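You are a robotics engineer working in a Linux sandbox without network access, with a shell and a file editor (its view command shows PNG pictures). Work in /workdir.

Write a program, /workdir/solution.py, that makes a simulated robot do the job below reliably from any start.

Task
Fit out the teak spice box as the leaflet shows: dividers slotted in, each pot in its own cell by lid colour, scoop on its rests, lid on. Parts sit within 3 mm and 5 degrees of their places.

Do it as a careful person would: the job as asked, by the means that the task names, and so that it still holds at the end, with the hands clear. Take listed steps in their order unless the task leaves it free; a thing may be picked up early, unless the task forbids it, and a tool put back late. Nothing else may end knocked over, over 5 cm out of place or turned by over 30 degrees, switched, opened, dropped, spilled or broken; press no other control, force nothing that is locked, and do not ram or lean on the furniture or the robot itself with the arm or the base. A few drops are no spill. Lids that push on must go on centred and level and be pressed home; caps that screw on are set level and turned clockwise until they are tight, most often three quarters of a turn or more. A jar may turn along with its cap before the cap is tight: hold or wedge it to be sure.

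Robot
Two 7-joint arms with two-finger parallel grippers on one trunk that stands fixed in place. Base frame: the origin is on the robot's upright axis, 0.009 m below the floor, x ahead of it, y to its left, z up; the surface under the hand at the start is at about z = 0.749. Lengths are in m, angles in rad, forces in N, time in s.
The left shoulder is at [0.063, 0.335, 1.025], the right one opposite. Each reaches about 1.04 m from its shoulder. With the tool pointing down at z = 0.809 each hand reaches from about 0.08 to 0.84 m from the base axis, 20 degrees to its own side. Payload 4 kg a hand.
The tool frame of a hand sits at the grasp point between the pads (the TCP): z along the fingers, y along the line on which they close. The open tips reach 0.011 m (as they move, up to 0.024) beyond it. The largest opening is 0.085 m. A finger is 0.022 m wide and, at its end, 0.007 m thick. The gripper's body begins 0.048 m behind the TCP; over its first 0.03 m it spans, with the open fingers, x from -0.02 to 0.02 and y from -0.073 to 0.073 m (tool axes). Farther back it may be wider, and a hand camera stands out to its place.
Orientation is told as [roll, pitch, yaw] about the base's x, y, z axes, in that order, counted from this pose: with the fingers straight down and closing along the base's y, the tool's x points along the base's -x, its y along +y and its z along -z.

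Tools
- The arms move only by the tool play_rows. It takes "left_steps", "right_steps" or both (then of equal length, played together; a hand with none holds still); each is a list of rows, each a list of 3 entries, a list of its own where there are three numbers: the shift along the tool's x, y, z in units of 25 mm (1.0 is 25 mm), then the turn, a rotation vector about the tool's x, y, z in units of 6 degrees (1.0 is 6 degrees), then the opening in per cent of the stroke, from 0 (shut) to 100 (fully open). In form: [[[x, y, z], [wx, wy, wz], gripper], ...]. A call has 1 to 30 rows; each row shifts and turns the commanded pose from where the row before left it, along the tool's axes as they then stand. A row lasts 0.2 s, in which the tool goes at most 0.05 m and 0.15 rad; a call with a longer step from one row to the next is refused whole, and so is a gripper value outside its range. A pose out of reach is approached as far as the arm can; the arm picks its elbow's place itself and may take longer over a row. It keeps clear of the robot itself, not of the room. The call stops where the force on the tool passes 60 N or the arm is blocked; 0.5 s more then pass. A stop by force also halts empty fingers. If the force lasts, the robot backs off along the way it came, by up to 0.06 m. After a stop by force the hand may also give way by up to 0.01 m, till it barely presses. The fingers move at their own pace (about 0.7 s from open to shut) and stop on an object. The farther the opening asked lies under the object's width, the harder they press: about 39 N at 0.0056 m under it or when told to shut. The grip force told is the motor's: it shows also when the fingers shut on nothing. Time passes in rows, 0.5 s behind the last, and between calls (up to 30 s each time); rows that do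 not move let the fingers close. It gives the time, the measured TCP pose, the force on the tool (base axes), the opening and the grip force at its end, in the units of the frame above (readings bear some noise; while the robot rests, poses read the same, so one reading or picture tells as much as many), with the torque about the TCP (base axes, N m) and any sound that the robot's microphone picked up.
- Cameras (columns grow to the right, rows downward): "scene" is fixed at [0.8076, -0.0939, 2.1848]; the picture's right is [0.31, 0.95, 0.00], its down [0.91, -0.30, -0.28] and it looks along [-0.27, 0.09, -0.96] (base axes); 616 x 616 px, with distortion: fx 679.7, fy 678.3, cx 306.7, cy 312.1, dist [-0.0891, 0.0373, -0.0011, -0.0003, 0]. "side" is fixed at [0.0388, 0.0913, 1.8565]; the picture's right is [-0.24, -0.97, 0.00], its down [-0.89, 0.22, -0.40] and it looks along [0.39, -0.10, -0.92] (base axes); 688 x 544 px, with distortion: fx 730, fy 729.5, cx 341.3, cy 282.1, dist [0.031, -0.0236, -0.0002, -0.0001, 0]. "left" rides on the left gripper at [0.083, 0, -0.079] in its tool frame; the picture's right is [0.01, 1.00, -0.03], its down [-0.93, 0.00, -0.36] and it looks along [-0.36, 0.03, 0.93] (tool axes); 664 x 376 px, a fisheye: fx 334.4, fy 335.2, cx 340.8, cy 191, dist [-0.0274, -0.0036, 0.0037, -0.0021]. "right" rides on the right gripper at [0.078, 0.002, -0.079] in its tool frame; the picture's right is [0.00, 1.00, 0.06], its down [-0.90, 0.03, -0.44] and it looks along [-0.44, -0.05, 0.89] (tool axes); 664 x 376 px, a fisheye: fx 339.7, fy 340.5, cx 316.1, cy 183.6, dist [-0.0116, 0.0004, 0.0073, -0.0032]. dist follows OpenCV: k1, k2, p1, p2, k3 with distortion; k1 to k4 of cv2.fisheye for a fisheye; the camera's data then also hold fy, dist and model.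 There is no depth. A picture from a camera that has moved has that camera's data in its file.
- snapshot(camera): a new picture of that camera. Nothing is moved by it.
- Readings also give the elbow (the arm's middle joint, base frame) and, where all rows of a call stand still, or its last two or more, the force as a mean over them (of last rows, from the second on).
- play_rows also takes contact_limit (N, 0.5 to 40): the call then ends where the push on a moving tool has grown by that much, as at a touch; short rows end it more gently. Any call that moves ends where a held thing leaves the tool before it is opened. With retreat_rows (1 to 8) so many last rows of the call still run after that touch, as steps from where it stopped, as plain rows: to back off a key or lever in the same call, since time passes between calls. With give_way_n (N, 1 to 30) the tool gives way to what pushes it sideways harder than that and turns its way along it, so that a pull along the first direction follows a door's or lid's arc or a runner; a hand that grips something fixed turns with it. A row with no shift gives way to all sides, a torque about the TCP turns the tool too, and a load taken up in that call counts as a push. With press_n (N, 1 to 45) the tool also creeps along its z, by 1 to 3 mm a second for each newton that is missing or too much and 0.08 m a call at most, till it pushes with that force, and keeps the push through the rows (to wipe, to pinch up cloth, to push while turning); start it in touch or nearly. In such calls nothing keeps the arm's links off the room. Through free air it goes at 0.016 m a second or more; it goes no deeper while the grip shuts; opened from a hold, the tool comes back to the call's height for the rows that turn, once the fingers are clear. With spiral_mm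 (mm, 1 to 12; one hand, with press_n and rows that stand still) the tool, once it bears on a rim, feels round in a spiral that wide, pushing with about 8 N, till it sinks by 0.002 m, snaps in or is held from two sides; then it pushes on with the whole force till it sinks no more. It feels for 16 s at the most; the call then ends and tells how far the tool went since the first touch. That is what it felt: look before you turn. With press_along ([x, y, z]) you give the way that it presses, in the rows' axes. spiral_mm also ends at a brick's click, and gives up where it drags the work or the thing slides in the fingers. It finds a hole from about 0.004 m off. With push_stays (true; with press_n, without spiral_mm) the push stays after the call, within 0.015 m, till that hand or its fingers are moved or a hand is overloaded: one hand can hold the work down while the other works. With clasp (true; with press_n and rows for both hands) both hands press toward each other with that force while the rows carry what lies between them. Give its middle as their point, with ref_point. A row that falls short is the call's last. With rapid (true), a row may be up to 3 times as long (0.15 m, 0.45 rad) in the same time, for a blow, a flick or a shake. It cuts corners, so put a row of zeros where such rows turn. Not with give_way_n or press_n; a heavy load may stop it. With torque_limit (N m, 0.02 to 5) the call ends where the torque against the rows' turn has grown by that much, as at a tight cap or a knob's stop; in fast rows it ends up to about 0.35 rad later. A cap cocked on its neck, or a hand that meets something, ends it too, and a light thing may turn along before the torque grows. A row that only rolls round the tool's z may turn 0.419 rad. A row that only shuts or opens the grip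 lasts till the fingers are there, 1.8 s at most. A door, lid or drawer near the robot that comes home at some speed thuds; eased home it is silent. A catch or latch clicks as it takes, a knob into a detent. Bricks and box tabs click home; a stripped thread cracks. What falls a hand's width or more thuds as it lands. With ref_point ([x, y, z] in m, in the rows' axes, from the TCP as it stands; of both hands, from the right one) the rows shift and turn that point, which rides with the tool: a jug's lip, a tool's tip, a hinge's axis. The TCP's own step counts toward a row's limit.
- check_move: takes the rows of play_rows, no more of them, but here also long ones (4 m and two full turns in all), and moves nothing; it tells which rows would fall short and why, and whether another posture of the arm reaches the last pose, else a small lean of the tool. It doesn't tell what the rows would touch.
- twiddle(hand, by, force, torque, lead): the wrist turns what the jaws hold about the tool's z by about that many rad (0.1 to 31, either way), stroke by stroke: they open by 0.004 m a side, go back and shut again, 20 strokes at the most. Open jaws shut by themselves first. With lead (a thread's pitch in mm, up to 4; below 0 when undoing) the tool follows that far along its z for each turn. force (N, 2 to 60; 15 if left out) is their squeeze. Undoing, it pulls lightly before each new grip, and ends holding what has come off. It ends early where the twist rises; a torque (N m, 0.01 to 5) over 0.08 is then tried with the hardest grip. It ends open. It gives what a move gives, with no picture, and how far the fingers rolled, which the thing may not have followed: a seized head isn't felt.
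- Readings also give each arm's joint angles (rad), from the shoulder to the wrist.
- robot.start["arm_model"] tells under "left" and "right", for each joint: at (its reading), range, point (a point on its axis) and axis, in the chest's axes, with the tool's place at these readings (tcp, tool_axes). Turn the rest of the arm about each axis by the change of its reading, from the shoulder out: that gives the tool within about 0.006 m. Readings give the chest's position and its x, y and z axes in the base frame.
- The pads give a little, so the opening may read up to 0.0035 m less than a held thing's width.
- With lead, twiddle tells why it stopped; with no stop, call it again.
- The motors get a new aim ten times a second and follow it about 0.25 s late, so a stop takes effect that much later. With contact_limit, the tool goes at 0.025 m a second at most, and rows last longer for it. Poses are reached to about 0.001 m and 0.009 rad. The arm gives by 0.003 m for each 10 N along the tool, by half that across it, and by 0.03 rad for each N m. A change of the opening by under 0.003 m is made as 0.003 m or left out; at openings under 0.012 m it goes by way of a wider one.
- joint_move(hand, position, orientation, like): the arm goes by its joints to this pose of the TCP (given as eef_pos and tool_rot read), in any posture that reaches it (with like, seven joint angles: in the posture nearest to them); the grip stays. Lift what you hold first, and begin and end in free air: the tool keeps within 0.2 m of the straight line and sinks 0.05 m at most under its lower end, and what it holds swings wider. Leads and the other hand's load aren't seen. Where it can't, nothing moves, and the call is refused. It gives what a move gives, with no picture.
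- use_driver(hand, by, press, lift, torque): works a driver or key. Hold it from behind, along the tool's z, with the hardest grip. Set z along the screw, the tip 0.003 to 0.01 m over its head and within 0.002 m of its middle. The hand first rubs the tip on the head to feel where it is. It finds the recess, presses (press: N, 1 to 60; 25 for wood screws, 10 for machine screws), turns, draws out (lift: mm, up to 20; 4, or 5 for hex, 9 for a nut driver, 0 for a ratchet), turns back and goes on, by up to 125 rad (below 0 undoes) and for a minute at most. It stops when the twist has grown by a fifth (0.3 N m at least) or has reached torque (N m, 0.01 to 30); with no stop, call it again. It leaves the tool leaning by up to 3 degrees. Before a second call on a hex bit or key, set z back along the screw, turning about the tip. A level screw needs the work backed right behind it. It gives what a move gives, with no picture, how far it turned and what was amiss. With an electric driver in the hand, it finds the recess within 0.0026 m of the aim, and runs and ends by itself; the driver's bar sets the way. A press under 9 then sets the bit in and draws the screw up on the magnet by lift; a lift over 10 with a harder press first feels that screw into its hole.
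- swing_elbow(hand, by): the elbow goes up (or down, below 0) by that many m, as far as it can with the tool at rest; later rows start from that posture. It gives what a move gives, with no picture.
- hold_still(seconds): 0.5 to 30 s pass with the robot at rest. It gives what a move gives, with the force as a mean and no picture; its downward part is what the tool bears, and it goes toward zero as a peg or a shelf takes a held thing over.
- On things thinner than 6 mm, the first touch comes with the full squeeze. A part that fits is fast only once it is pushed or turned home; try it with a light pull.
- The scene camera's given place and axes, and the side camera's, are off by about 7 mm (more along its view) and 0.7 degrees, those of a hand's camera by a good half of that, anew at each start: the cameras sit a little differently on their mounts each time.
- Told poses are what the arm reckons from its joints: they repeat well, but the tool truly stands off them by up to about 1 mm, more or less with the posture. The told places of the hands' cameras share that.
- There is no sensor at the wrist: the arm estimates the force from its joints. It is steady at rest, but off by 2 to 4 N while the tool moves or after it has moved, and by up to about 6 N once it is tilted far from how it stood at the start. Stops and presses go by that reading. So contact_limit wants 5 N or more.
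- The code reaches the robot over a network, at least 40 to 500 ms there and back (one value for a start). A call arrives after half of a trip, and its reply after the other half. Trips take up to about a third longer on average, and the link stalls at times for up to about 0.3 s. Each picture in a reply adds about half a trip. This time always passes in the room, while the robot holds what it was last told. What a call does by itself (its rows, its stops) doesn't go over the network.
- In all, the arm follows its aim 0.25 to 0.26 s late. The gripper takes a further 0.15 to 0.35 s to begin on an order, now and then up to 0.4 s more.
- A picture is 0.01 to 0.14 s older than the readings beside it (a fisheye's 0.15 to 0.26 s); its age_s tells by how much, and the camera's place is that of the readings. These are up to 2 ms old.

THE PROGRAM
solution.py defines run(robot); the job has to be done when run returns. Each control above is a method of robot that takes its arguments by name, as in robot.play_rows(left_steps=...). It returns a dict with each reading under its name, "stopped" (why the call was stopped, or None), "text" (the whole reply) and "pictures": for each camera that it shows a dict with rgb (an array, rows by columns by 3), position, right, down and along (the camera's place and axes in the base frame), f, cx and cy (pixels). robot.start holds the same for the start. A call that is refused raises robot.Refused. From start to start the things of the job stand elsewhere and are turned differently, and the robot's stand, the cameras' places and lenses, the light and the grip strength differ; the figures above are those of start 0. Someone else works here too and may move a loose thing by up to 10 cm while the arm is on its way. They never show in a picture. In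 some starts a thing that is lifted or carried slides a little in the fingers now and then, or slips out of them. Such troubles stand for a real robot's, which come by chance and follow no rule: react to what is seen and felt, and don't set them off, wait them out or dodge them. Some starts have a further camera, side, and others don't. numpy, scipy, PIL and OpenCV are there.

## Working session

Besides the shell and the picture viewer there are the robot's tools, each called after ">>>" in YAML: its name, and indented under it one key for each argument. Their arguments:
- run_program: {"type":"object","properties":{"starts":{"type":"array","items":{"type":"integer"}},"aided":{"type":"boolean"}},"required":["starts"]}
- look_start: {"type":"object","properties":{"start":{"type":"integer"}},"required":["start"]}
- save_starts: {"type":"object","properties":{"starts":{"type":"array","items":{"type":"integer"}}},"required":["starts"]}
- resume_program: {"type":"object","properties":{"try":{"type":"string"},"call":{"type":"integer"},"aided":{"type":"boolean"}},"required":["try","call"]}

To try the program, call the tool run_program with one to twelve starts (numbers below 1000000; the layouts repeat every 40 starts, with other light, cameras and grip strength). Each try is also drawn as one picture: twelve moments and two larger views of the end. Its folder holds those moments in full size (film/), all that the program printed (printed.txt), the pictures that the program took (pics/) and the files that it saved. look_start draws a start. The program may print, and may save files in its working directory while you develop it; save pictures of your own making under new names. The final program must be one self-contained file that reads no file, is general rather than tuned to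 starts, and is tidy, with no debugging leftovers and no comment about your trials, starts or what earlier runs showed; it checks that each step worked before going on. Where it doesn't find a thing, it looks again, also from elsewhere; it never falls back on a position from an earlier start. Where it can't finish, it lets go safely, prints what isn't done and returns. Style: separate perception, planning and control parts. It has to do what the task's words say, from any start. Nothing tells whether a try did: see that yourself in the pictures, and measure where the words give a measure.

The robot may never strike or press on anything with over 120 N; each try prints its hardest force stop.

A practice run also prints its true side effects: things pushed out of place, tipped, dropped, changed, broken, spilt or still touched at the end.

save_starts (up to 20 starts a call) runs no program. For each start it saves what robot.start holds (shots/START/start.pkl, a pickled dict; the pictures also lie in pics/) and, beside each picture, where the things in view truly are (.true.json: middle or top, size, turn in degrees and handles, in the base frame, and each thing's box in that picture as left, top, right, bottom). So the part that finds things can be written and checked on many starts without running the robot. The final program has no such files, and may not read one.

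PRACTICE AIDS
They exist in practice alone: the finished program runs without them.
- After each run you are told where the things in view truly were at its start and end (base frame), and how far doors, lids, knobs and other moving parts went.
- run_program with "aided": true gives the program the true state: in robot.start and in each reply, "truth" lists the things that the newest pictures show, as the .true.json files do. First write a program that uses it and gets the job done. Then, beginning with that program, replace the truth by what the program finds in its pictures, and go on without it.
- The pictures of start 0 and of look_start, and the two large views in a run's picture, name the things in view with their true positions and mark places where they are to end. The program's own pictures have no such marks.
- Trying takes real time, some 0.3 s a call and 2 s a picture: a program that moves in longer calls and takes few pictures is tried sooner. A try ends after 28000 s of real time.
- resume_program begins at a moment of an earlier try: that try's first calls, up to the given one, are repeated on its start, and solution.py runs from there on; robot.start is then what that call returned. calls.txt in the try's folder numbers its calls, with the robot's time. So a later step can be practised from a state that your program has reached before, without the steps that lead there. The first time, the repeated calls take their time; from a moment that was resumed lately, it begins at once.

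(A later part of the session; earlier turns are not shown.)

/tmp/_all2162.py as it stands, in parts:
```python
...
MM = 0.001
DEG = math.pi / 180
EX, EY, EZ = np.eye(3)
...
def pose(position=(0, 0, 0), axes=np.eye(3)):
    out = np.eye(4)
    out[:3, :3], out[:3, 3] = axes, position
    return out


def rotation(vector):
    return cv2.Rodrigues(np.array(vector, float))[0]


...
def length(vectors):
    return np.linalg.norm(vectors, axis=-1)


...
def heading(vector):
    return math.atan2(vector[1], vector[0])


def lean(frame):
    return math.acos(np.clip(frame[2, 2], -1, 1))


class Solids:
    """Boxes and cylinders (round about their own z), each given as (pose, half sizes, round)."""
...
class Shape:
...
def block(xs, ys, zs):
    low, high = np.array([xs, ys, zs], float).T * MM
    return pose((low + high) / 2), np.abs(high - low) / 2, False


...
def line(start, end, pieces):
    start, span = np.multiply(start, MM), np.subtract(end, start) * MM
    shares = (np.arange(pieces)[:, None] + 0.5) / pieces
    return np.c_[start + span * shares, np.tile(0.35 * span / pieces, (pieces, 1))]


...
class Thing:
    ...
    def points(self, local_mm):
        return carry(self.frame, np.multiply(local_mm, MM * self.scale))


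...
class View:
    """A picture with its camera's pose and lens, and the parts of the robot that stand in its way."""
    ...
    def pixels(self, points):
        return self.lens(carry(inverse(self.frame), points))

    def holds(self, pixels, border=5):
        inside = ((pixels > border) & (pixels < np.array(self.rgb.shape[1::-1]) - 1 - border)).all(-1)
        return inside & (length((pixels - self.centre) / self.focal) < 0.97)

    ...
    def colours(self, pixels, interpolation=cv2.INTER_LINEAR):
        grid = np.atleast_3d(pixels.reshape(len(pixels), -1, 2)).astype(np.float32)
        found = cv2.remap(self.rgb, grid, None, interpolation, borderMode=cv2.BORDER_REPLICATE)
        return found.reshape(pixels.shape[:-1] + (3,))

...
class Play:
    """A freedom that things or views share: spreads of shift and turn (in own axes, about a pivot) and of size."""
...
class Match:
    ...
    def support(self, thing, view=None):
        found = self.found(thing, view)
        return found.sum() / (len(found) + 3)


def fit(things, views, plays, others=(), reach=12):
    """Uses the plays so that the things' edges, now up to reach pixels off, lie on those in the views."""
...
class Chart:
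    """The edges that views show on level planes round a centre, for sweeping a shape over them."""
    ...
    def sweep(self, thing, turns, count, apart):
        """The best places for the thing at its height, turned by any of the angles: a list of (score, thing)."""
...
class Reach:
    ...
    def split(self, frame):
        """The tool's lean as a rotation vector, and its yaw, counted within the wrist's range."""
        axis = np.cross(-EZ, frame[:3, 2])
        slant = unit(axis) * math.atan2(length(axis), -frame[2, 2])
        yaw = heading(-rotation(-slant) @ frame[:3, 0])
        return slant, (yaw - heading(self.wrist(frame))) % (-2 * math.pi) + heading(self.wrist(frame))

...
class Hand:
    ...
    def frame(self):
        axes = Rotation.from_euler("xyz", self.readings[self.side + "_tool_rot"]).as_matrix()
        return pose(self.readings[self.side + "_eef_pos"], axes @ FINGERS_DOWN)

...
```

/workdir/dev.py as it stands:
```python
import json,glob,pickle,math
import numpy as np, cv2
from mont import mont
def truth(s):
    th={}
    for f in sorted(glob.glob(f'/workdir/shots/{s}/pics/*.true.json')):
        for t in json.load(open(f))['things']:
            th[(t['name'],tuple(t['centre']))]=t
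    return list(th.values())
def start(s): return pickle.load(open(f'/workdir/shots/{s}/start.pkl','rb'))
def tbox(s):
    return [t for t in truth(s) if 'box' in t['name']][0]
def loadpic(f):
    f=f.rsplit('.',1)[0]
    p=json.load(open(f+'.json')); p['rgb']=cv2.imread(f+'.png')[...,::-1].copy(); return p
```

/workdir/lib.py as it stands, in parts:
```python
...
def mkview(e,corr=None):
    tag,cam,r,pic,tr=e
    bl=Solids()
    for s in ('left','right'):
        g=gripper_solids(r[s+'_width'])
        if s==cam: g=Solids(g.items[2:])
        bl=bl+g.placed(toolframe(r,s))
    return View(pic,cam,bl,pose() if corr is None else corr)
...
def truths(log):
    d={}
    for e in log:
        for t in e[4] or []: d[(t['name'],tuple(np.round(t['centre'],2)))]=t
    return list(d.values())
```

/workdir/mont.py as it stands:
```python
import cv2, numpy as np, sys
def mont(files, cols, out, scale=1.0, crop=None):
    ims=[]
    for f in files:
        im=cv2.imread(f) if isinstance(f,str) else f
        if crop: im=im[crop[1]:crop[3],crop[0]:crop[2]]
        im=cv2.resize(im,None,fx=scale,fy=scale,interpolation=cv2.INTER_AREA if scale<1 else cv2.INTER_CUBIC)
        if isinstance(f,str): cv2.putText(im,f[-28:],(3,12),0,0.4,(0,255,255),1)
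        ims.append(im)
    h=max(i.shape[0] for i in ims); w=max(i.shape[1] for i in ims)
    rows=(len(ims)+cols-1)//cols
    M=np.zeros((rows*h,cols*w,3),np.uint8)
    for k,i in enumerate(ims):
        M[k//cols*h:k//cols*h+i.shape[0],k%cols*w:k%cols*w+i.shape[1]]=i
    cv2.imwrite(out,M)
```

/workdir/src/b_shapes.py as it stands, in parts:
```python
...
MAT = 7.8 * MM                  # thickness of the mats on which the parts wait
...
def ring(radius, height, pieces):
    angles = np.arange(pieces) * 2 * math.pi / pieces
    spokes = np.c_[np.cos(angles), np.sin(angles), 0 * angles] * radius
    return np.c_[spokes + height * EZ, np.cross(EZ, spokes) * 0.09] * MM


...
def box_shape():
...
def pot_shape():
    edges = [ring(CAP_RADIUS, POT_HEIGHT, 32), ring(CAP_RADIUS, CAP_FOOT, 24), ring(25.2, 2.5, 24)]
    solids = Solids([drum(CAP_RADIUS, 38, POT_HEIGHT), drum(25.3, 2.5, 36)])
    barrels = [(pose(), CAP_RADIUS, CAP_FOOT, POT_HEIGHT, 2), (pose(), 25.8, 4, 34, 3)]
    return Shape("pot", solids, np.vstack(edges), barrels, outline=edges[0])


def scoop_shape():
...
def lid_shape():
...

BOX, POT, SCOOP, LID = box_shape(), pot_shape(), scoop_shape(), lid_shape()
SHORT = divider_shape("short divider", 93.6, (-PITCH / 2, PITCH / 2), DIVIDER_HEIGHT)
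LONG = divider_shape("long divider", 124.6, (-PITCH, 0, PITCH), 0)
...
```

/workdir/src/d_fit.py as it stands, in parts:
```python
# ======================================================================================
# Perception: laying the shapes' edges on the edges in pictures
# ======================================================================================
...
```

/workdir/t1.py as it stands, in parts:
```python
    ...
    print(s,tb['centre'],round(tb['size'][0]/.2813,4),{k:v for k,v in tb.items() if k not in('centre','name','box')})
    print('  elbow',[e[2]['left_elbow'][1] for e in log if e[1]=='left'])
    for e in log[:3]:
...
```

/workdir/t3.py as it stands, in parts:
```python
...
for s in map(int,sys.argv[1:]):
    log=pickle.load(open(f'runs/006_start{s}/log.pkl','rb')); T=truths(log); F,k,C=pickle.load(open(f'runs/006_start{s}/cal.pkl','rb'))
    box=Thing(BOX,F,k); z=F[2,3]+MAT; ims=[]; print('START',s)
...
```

View /workdir/v/a2.png

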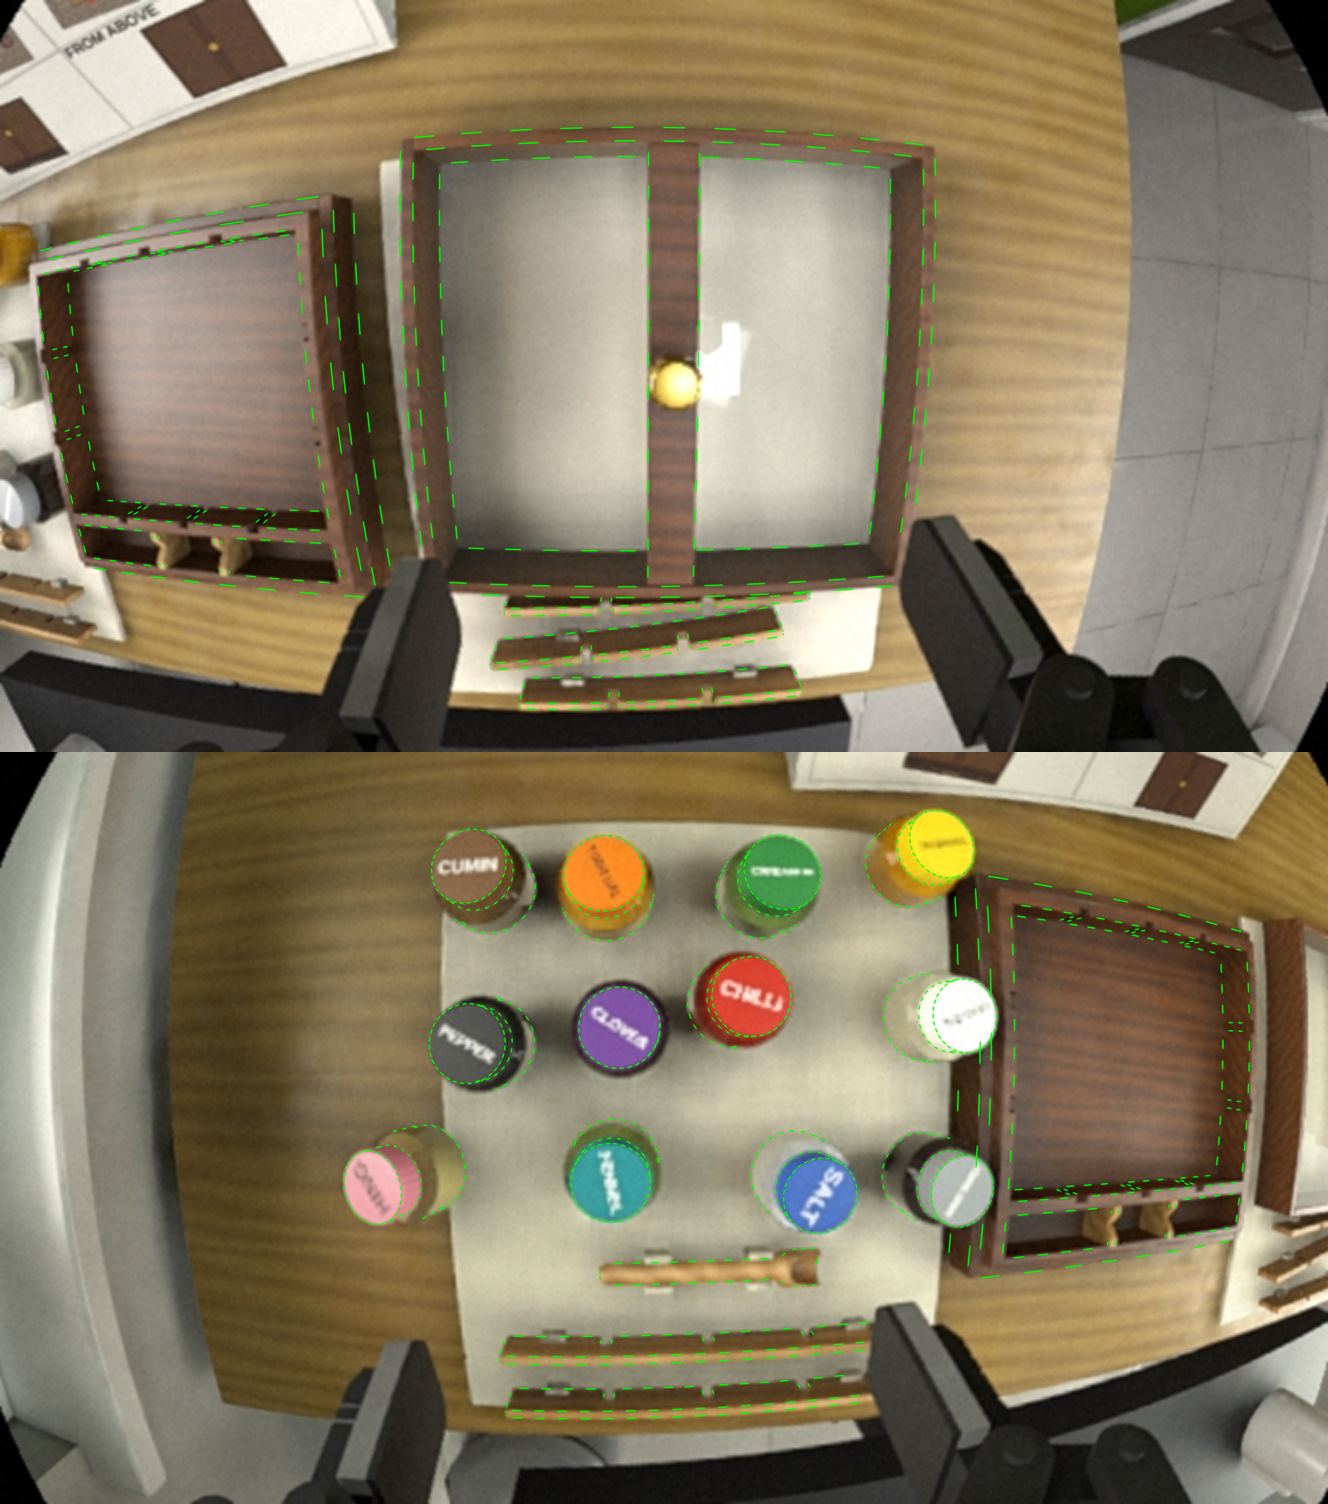

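```bash
cd /workdir && cat > t4.py <<'EOF'
exec(open('lib.py').read())
def uv(u,v): return (v+92,-u,0)
sheet=[(-210,-92),(210,-92),(210,207),(-210,207)]
E=np.vstack([line(uv(*sheet[i-1]),uv(*sheet[i]),12) for i in range(4)])
LEAF=Shape('leaflet',Solids([block((0,299),(-210,210),(-3,-1))]),E)
ims=[]
for s in (1,2,26,29):
    log=pickle.load(open(f'runs/006_start{s}/log.pkl','rb')); F,k,C=pickle.load(open(f'runs/006_start{s}/cal.pkl','rb'))
    V=[mkview(e,C[e[1]]) for e in log if e[0] in('leaf',) ]+[mkview(e,C[e[1]]) for e in log[:2]]
    ch=Chart(V,F[:3,3]+[.25,0,0],(.25,.42),3*MM)
    c=ch.sweep(Thing(LEAF,pose([0,0,F[2,3]+.003],rotation(-59*DEG*EY)),1.0),np.arange(-30,31,2)*DEG,3,(.015,.03))
    for i,(sc,t) in enumerate(c):
        m=fit([t],V,[Play([t],6,2,.02)],reach=16)
        print(s,round(k,3),round(sc,2),round(m.support(t),2),(t.frame[:3,3]-F[:3,3])/MM,round(lean(t.frame)/DEG,1),round(heading(t.frame[:3,0])/DEG,1),round(t.scale,3))
        if i==0:
            u,v=np.meshgrid(np.arange(-220,220,1/3.),np.arange(215,-100,-1/3.))
            im=V[0].colours(V[0].pixels(t.points(np.dstack([v+92,-u,0*u]))),cv2.INTER_CUBIC).clip(0,255)[...,::-1]; ims.append(im)
im=np.median(ims,0).astype(np.uint8).copy()
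for u in range(-200,201,20): cv2.line(im,((u+220)*3,0),((u+220)*3,10),(0,0,255)); cv2.putText(im,str(u),((u+220)*3-12,22),0,.4,(0,0,255))
for v in range(-80,201,20): cv2.line(im,(0,(215-v)*3),(10,(215-v)*3),(0,0,255)); cv2.putText(im,str(v),(12,(215-v)*3+4),0,.4,(0,0,255))
for u in range(-200,201,20):
    for v in range(-80,201,20): cv2.circle(im,((u+220)*3,(215-v)*3),1,(255,0,0),-1)
cv2.imwrite('v/a.png',im)
EOF
python t4.py
```

```text
1 0.994 0.3 0.87 [172.045  32.551   5.453] 59.9 -1.9 1.006
1 0.994 0.17 0.51 [167.794 -41.188   7.764] 59.9 -1.8 1.0
1 0.994 0.16 0.52 [174.609 143.667   7.221] 59.3 -2.0 1.005
2 1.006 0.32 0.76 [200.055  29.798   6.002] 60.0 2.8 1.005
2 1.006 0.2 0.37 [129.549   3.79    2.122] 60.6 2.5 0.994
2 1.006 0.16 0.34 [121.502  33.427   2.349] 58.6 2.5 1.007
26 0.865 0.27 0.86 [160.113 -25.463   4.955] 60.6 -6.6 1.002
26 0.865 0.15 0.64 [201.334 395.501   4.111] 60.0 -6.2 1.013
26 0.865 0.15 0.52 [157.456 -96.005  -2.282] 65.4 -6.5 0.992
29 0.887 0.24 0.84 [162.145  47.513   5.945] 60.5 0.6 1.005
29 0.887 0.16 0.45 [161.887 -99.017   7.179] 59.7 0.2 1.008
29 0.887 0.16 0.51 [164.712 -65.481   3.16 ] 60.1 0.5 1.019
```

View /workdir/v/a.png

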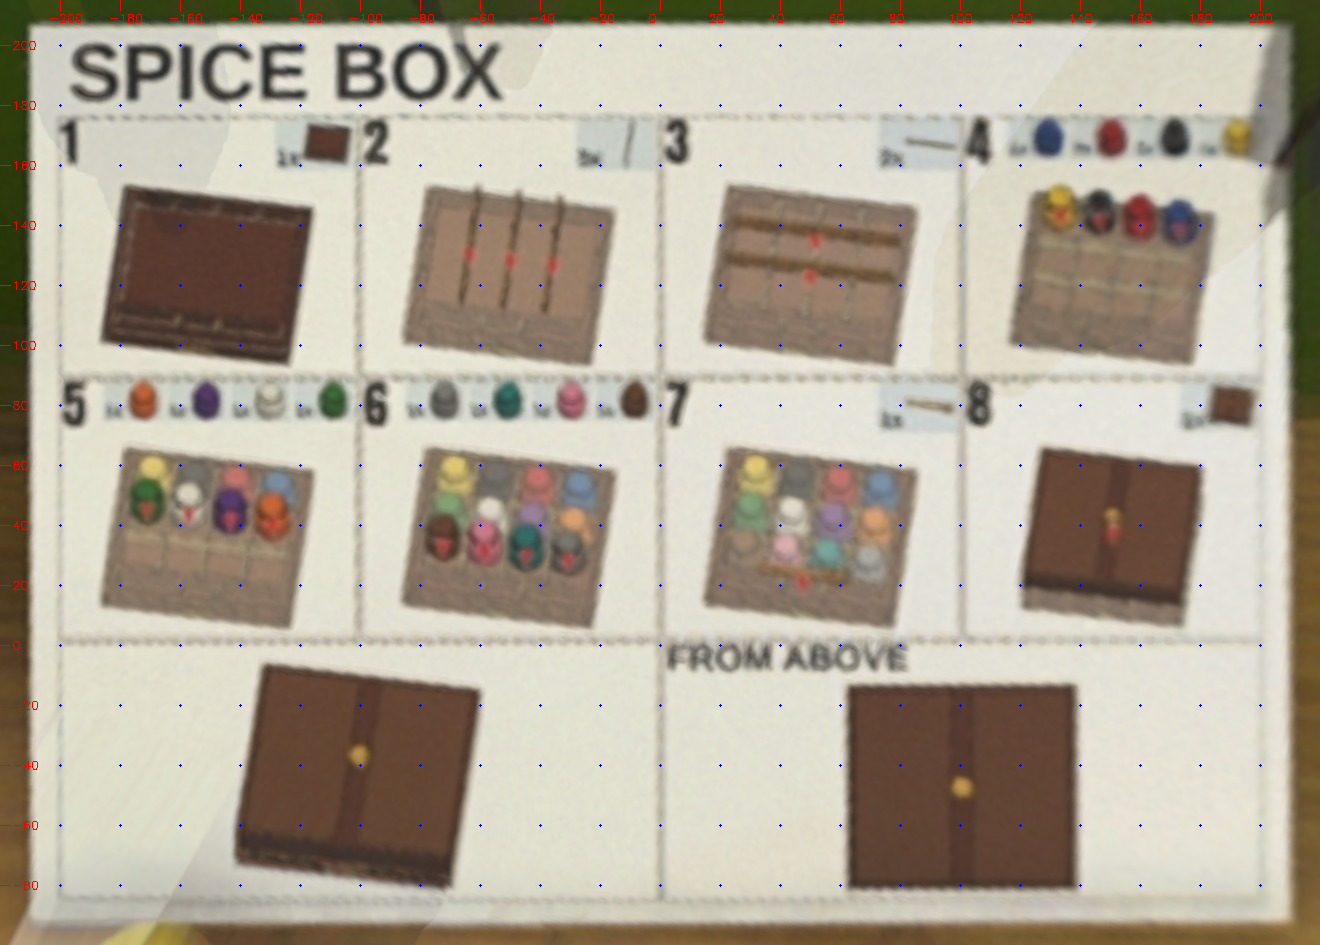

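```bash
cd /workdir && cat runs/006_start1/printed.txt runs/006_start26/printed.txt | cut -c1-400; ls runs/006_start26/film; python -c "
from mont import mont
import glob
mont(['runs/006_start1/pics/009_scene.png','runs/006_start26/pics/009_scene.png']+sorted(glob.glob('runs/006_start1/pics/*left.png'))[-2:-1]+sorted(glob.glob('runs/006_start26/pics/*left.png'))[-3:]+glob.glob('shots/1/pics/*left.png')+glob.glob('shots/26/pics/*left.png'),2,'v/a.png',0.8)
"
```

```text
cal left [0.002 0.005] [0.403, 0.92, -0.005, 0.717, -0.229, 1.384, -2.056]
cal left [0.047 0.435] [0.742, 0.867, 0.11, 0.827, 0.119, 1.269, -1.878]
cal left [0.025 0.269] [0.515, 0.929, -0.572, 0.806, 0.634, 1.344, 1.332]
mat stopped in row 11 (left hand): the arm was blocked (upper arm on something outside); the commanded pose is now the measured one
mat left [0.131 0.334] [-0.136, 0.562, -0.672, 1.368, 0.246, 1.134, 1.115]
mat right [0.003 0.008] [-0.468, 0.77, -0.663, 0.953, 0.19, 1.477, 1.358]
cal left [0.006 0.062] [0.857, 0.977, 0.209, 0.733, 0.281, 1.262, -1.758]
mat stopped in row 19 (left hand): the arm was blocked (upper arm on something outside); the commanded pose is now the measured one
mat left [0.013 0.022] [-0.264, 0.574, -0.461, 1.239, 0.003, 1.285, 1.211]
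00_0s.png
01_13s.png
02_21s.png
03_29s.png
04_44s.png
05_52s.png
06_62s.png
07_68s.png
08_87s.png
09_93s.png
10_106s.png
11_106s.png
```

View /workdir/v/a.png

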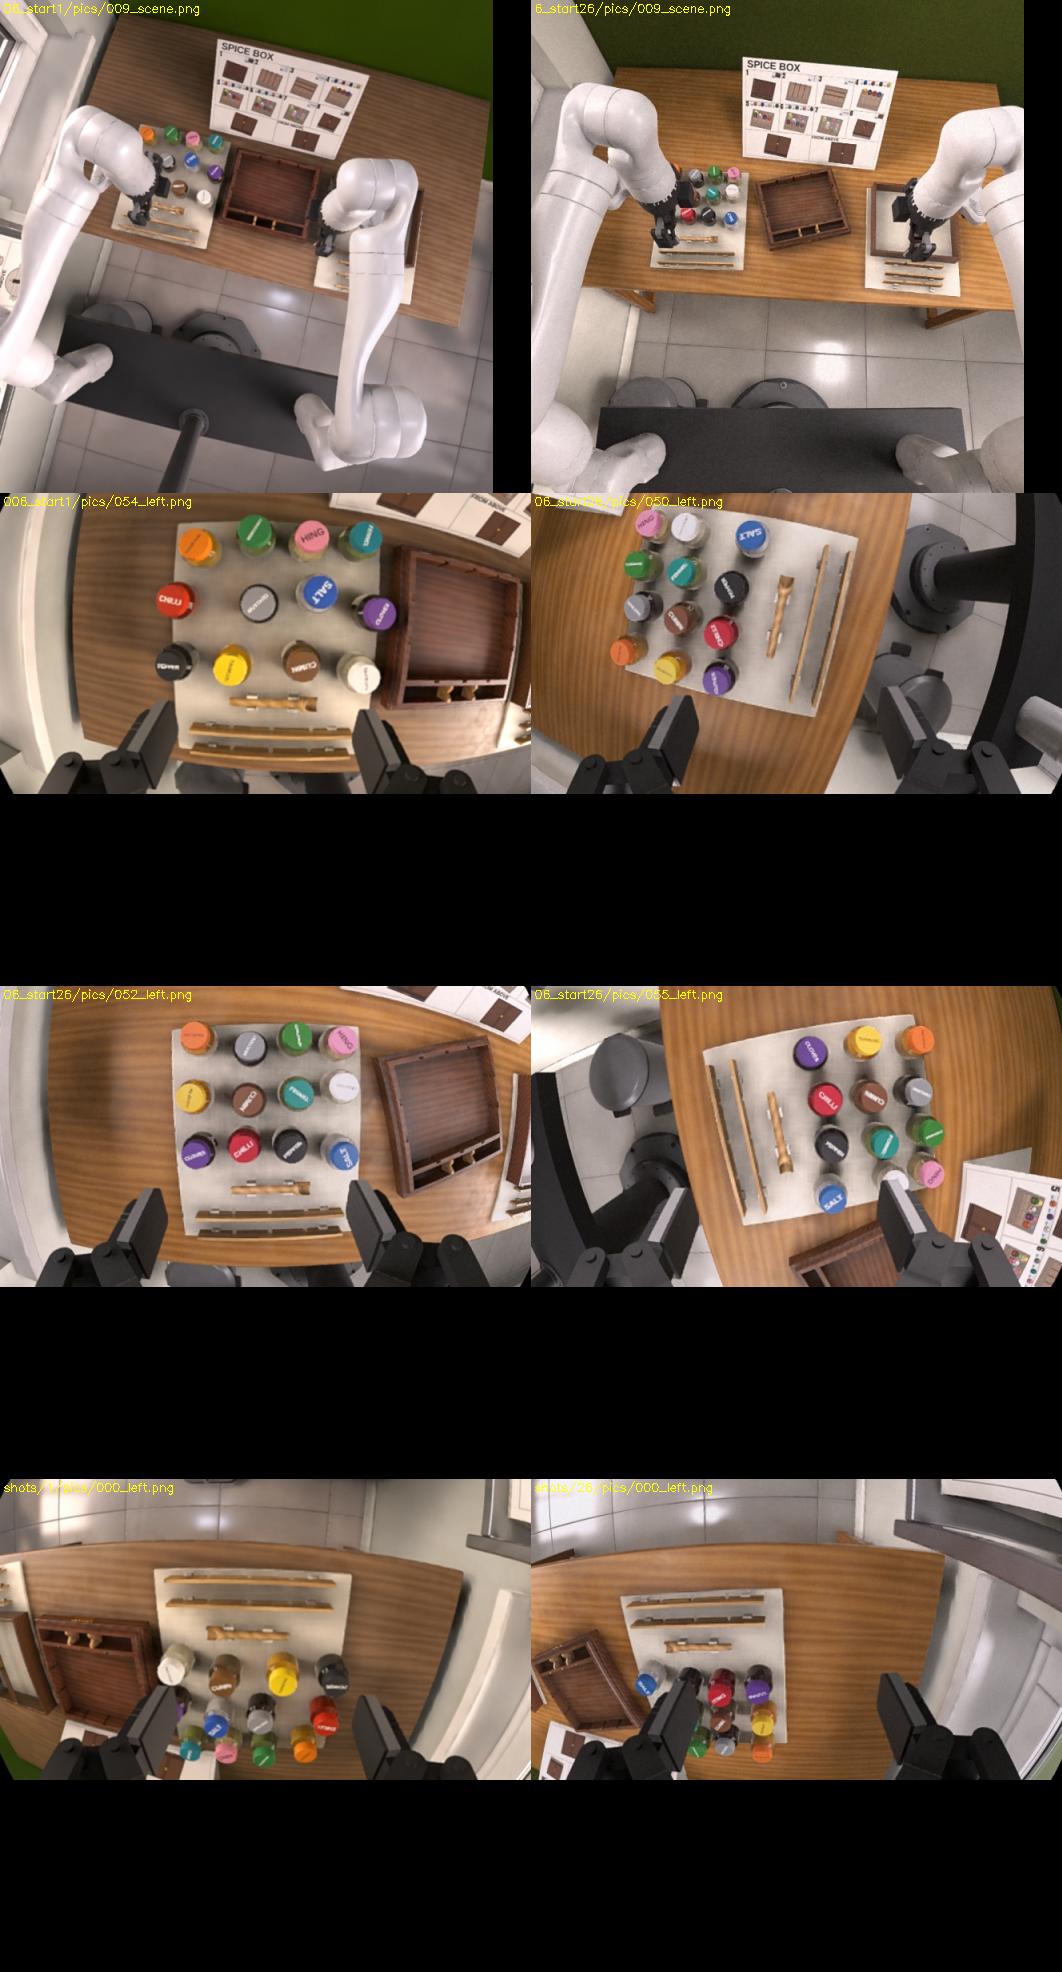

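```bash
cd /workdir && cat > t5.py <<'EOF'
exec(open('lib.py').read())
from dev import start,tbox
ims=[];c=[]
for s in range(40):
    st=start(s); b=np.array(tbox(s)['centre'])
    for cam,p in st['pictures'].items():
        v=View(p,cam,Solids(),pose())
        P=b+np.array([[x,y,z] for x in(-.55,-.4,-.25) for y in(.45,.6) for z in(.2,.45,.7)])
        c.append((v.holds(v.pixels(P)).sum(),s,cam,v,b))
c.sort(key=lambda x:-x[0])
for n,s,cam,v,b in c[:6]:
    im=v.rgb[...,::-1].astype(np.uint8).copy(); cv2.putText(im,f'{s} {cam}',(5,15),0,.5,(0,255,255)); ims.append(im); print(n,s,cam,b,v.eye)
mont(ims,3,'v/a.png',0.8)
EOF
python t5.py
```

```text
18 28 side [ 0.468 -0.036  0.769] [-1.161 -1.324  2.015]
12 7 side [0.566 0.026 0.767] [-0.041 -1.359  1.752]
12 36 side [0.667 0.007 0.766] [ 0.297 -1.077  2.282]
10 37 side [0.464 0.02  0.757] [-0.336 -1.267  1.9  ]
9 0 scene [ 0.531 -0.031  0.769] [ 0.808 -0.094  2.185]
9 2 scene [ 0.456 -0.001  0.768] [0.577 0.016 2.316]
```

View /workdir/v/a.png

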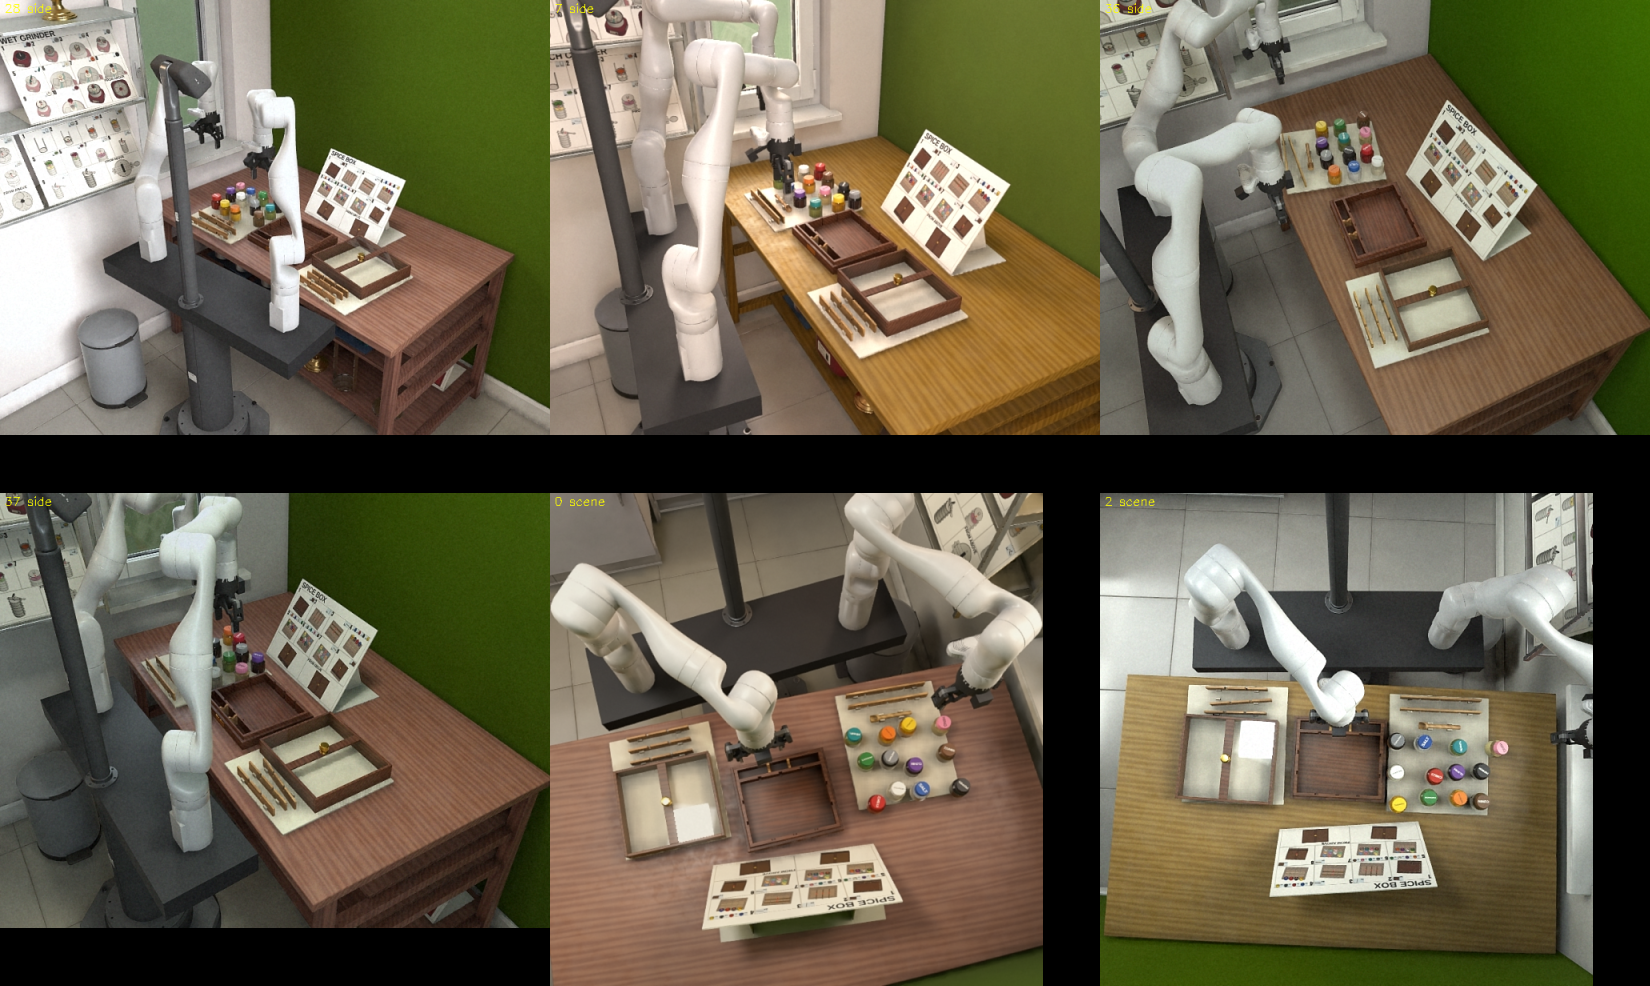

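```bash
cd /workdir && python - <<'EOF'
p='/workdir/src/b_shapes.py'; s=open(p).read()
s=s.replace('''BOX, POT, SCOOP, LID = box_shape(), pot_shape(), scoop_shape(), lid_shape()
''','''def leaflet_shape():
    """The sheet, with x upward on it, and the outline of its drawing of the filled box."""
    sheet = [(0, 211, 0), (0, -211, 0), (300.5, -211, 0), (300.5, 211, 0)]
    drawing = [(158.8, -21.8, 0), (151.5, -86.1, 0), (98.2, -78.7, 0), (105.8, -14.4, 0)]
    edges = [line(corners[i - 1], corners[i], pieces) for corners, pieces in ((sheet, 12), (drawing, 4))
             for i in range(4)]
    return Shape("leaflet", Solids([block((0, 300), (-211, 211), (-30, -1))]), np.vstack(edges),
                 outline=np.vstack(edges))


BOX, POT, SCOOP, LID, LEAFLET = box_shape(), pot_shape(), scoop_shape(), lid_shape(), leaflet_shape()
''')
open(p,'w').write(s)
EOF
cat > t6.py <<'EOF'
exec(open('lib.py').read())
from dev import start,tbox
names='turmeric pepper chilli salt cardamom urad cloves toor cumin hing fennel mustard'.split()
A=[];B=[]
for s in (1,2,26,29):
    log=pickle.load(open(f'runs/006_start{s}/log.pkl','rb')); T=truths(log); F,k,C=pickle.load(open(f'runs/006_start{s}/cal.pkl','rb'))
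    V=[mkview(e,C[e[1]]) for e in log if e[0] in('leaf',) ]+[mkview(e,C[e[1]]) for e in log[:2]]
    t=Chart(V,F[:3,3]+[.25,0,0],(.25,.42),3*MM).sweep(Thing(LEAFLET,pose([0,0,F[2,3]+.005],rotation(-60*DEG*EY)),1.0),np.arange(-30,31,2)*DEG,1,(.015,.03))[0][1]
    fit([t],V,[Play([t],6,2,.005)],reach=16); m=fit([t],V[:1],[Play([t],1,.2)],reach=3)
    spots=np.array([np.array([152,-32.2,0])+c*np.array([-1.86,-13.92,0])+r*np.array([-12.41,1.86,0]) for r in range(3) for c in range(4)])
    col=np.median(V[0].colours(V[0].pixels(t.points(spots[:,None]+ring(1.5,0,8)[:,:3]/MM))),1); A.append(col)
    V=[mkview(e,C['left']) for e in log if e[0]=='mat' and e[1]=='left']
    c=Chart(V,F[:3,3]+[-.05,.33,0],(.30,.24),1.5*MM).sweep(Thing(POT,pose([0,0,F[2,3]+MAT]),k),[0],12,.025); out=np.zeros((12,3))
    for _,p in c:
        P=p.points(np.vstack([ring(r,63,24) for r in(12,16)])[:,:3]/MM); cc=np.median([np.median(v.colours(v.pixels(P)),0) for v in V],0)
        x=[t['name'].split()[0] for t in T if 'pot' in t['name'] and length(t['centre'][:2]-p.frame[:2,3])<.02]
        out[names.index(x[0]) if x else 10 if cc[1]>cc[0]*1.4 else 11]=cc
    B.append(out)
for i,n in enumerate(names): print(f'{n:9}',*[a[i].astype(int) for a in A],'|',*[b[i].astype(int) for b in B])
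for s in range(40):
    st=start(s); b=tbox(s)['centre']; print(s,np.round(b[:2],2),np.round(st['left_eef_pos'],2),round(st['left_elbow'][1],2),np.round(st['right_eef_pos'],2),end=' ;; ' if s%2==0 else '\n')
EOF
python t6.py
```

```text
turmeric  [223 201 120] [205 187 113] [226 215 130] [218 191 107] | [244 204  34] [252 232  33] [232 191  91] [255 248 131]
pepper    [117 116 114] [109 108 102] [130 129 120] [120 112  97] | [61 54 51] [88 89 84] [69 66 69] [76 65 63]
chilli    [193 118 115] [180 114 105] [202 132 122] [191 114 100] | [193  57  36] [215  53  34] [195  56  71] [254  73  69]
salt      [121 147 177] [117 135 158] [135 158 181] [123 140 147] | [ 57  83 154] [ 70 114 195] [ 91 121 177] [104 129 202]
cardamom  [128 164 124] [121 148 116] [139 173 131] [131 153 108] | [ 57 110  59] [ 59 145  68] [ 70 134  64] [ 93 169  83]
urad      [223 222 211] [207 204 191] [223 226 211] [217 208 179] | [244 227 211] [252 251 246] [223 215 222] [254 253 254]
cloves    [154 131 169] [147 124 150] [160 139 166] [153 126 144] | [108  76 125] [122  80 159] [116  78 151] [161  99 181]
toor      [216 162 116] [198 151 106] [217 172 124] [209 151 103] | [204 103  27] [245 133  28] [233 128  69] [254 166  94]
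cumin     [159 138 119] [146 127 108] [168 149 125] [158 132 104] | [134  90  58] [123  88  57] [136  90  72] [182 111  75]
hing      [218 175 183] [201 163 162] [216 183 181] [210 164 153] | [216 124 131] [241 178 179] [230 151 185] [254 193 217]
fennel    [119 170 163] [112 151 145] [129 173 162] [118 153 131] | [ 37 112 117] [ 59 158 159] [ 57 146 140] [ 66 179 173]
mustard   [172 172 168] [161 160 153] [180 180 168] [169 161 139] | [152 141 135] [174 179 173] [157 151 157] [211 188 186]
0 [ 0.53 -0.03] [0.49 0.39 1.07] 0.25 [ 0.46 -0.07  1.01] ;; 1 [ 0.67 -0.08] [0.47 0.27 1.07] 0.35 [ 0.44 -0.12  1.1 ]
2 [ 0.46 -0.  ] [0.43 0.59 1.06] 0.38 [0.38 0.   1.02] ;; 3 [ 0.47 -0.02] [0.51 0.55 0.99] 0.34 [ 0.38 -0.02  1.  ]
4 [ 0.66 -0.01] [0.43 0.43 1.09] 0.32 [ 0.38 -0.01  1.07] ;; 5 [0.65 0.02] [0.5  0.38 1.07] 0.24 [ 0.38 -0.02  1.08]
6 [0.58 0.02] [0.48 0.58 1.02] 0.36 [0.38 0.01 1.03] ;; 7 [0.57 0.03] [0.45 0.41 1.06] 0.31 [0.38 0.02 1.  ]
8 [ 0.54 -0.02] [0.42 0.43 1.09] 0.32 [ 0.37 -0.05  1.05] ;; 9 [ 0.6  -0.04] [0.49 0.39 1.  ] 0.24 [ 0.38 -0.02  1.08]
10 [ 0.63 -0.02] [0.5  0.37 1.09] 0.25 [ 0.38 -0.02  1.08] ;; 11 [ 0.54 -0.08] [0.49 0.31 1.06] 0.25 [ 0.37 -0.03  1.06]
12 [ 0.59 -0.1 ] [0.48 0.26 1.07] 0.35 [ 0.53 -0.12  1.01] ;; 13 [0.53 0.07] [0.5  0.57 0.99] 0.36 [0.37 0.06 0.98]
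14 [0.48 0.08] [0.45 0.53 1.09] 0.34 [0.37 0.06 1.03] ;; 15 [ 0.47 -0.01] [0.48 0.41 1.01] 0.3 [0.38 0.01 1.03]
16 [0.69 0.01] [0.47 0.42 1.03] 0.26 [ 0.46 -0.07  1.06] ;; 17 [ 0.61 -0.06] [0.51 0.37 1.01] 0.28 [ 0.37 -0.04  1.05]
18 [ 0.63 -0.03] [0.5  0.45 1.01] 0.26 [ 0.46 -0.07  1.05] ;; 19 [ 0.49 -0.05] [0.49 0.29 1.  ] 0.37 [ 0.45 -0.07  1.08]
20 [ 0.6  -0.03] [0.44 0.43 1.06] 0.26 [ 0.45 -0.1   1.07] ;; 21 [ 0.45 -0.12] [0.54 0.39 1.04] 0.24 [ 0.46 -0.04  1.  ]
22 [0.53 0.02] [0.5  0.45 1.08] 0.28 [ 0.38 -0.01  1.01] ;; 23 [ 0.58 -0.02] [0.55 0.38 1.02] 0.24 [ 0.37 -0.04  1.05]
24 [0.64 0.1 ] [0.49 0.57 1.05] 0.36 [0.38 0.03 1.01] ;; 25 [0.7  0.04] [0.47 0.41 1.09] 0.31 [ 0.37 -0.05  1.09]
26 [ 0.72 -0.06] [0.5  0.38 1.04] 0.25 [ 0.53 -0.14  1.01] ;; 27 [0.6  0.01] [0.47 0.59 1.01] 0.39 [0.38 0.   1.03]
28 [ 0.47 -0.04] [0.46 0.41 1.06] 0.26 [0.37 0.03 1.04] ;; 29 [ 0.72 -0.03] [0.51 0.37 1.05] 0.25 [ 0.45 -0.08  1.05]
30 [0.51 0.04] [0.53 0.55 1.04] 0.34 [0.38 0.   1.04] ;; 31 [0.58 0.01] [0.53 0.55 0.99] 0.36 [0.38 0.02 1.08]
32 [ 0.68 -0.01] [0.52 0.54 0.98] 0.35 [0.38 0.01 1.07] ;; 33 [ 0.68 -0.05] [0.51 0.37 1.08] 0.25 [ 0.46 -0.06  1.01]
34 [0.53 0.  ] [0.49 0.49 1.03] 0.29 [0.37 0.03 1.04] ;; 35 [0.58 0.02] [0.49 0.42 1.03] 0.31 [ 0.38 -0.    1.08]
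36 [0.67 0.01] [0.52 0.55 0.99] 0.33 [ 0.38 -0.01  0.99] ;; 37 [0.46 0.02] [0.52 0.54 0.98] 0.34 [0.38 0.02 1.09]
38 [ 0.53 -0.  ] [0.49 0.4  1.08] 0.3 [0.38 0.02 1.05] ;; 39 [ 0.58 -0.12] [0.46 0.29 1.09] 0.18 [ 0.44 -0.12  1.05]
```

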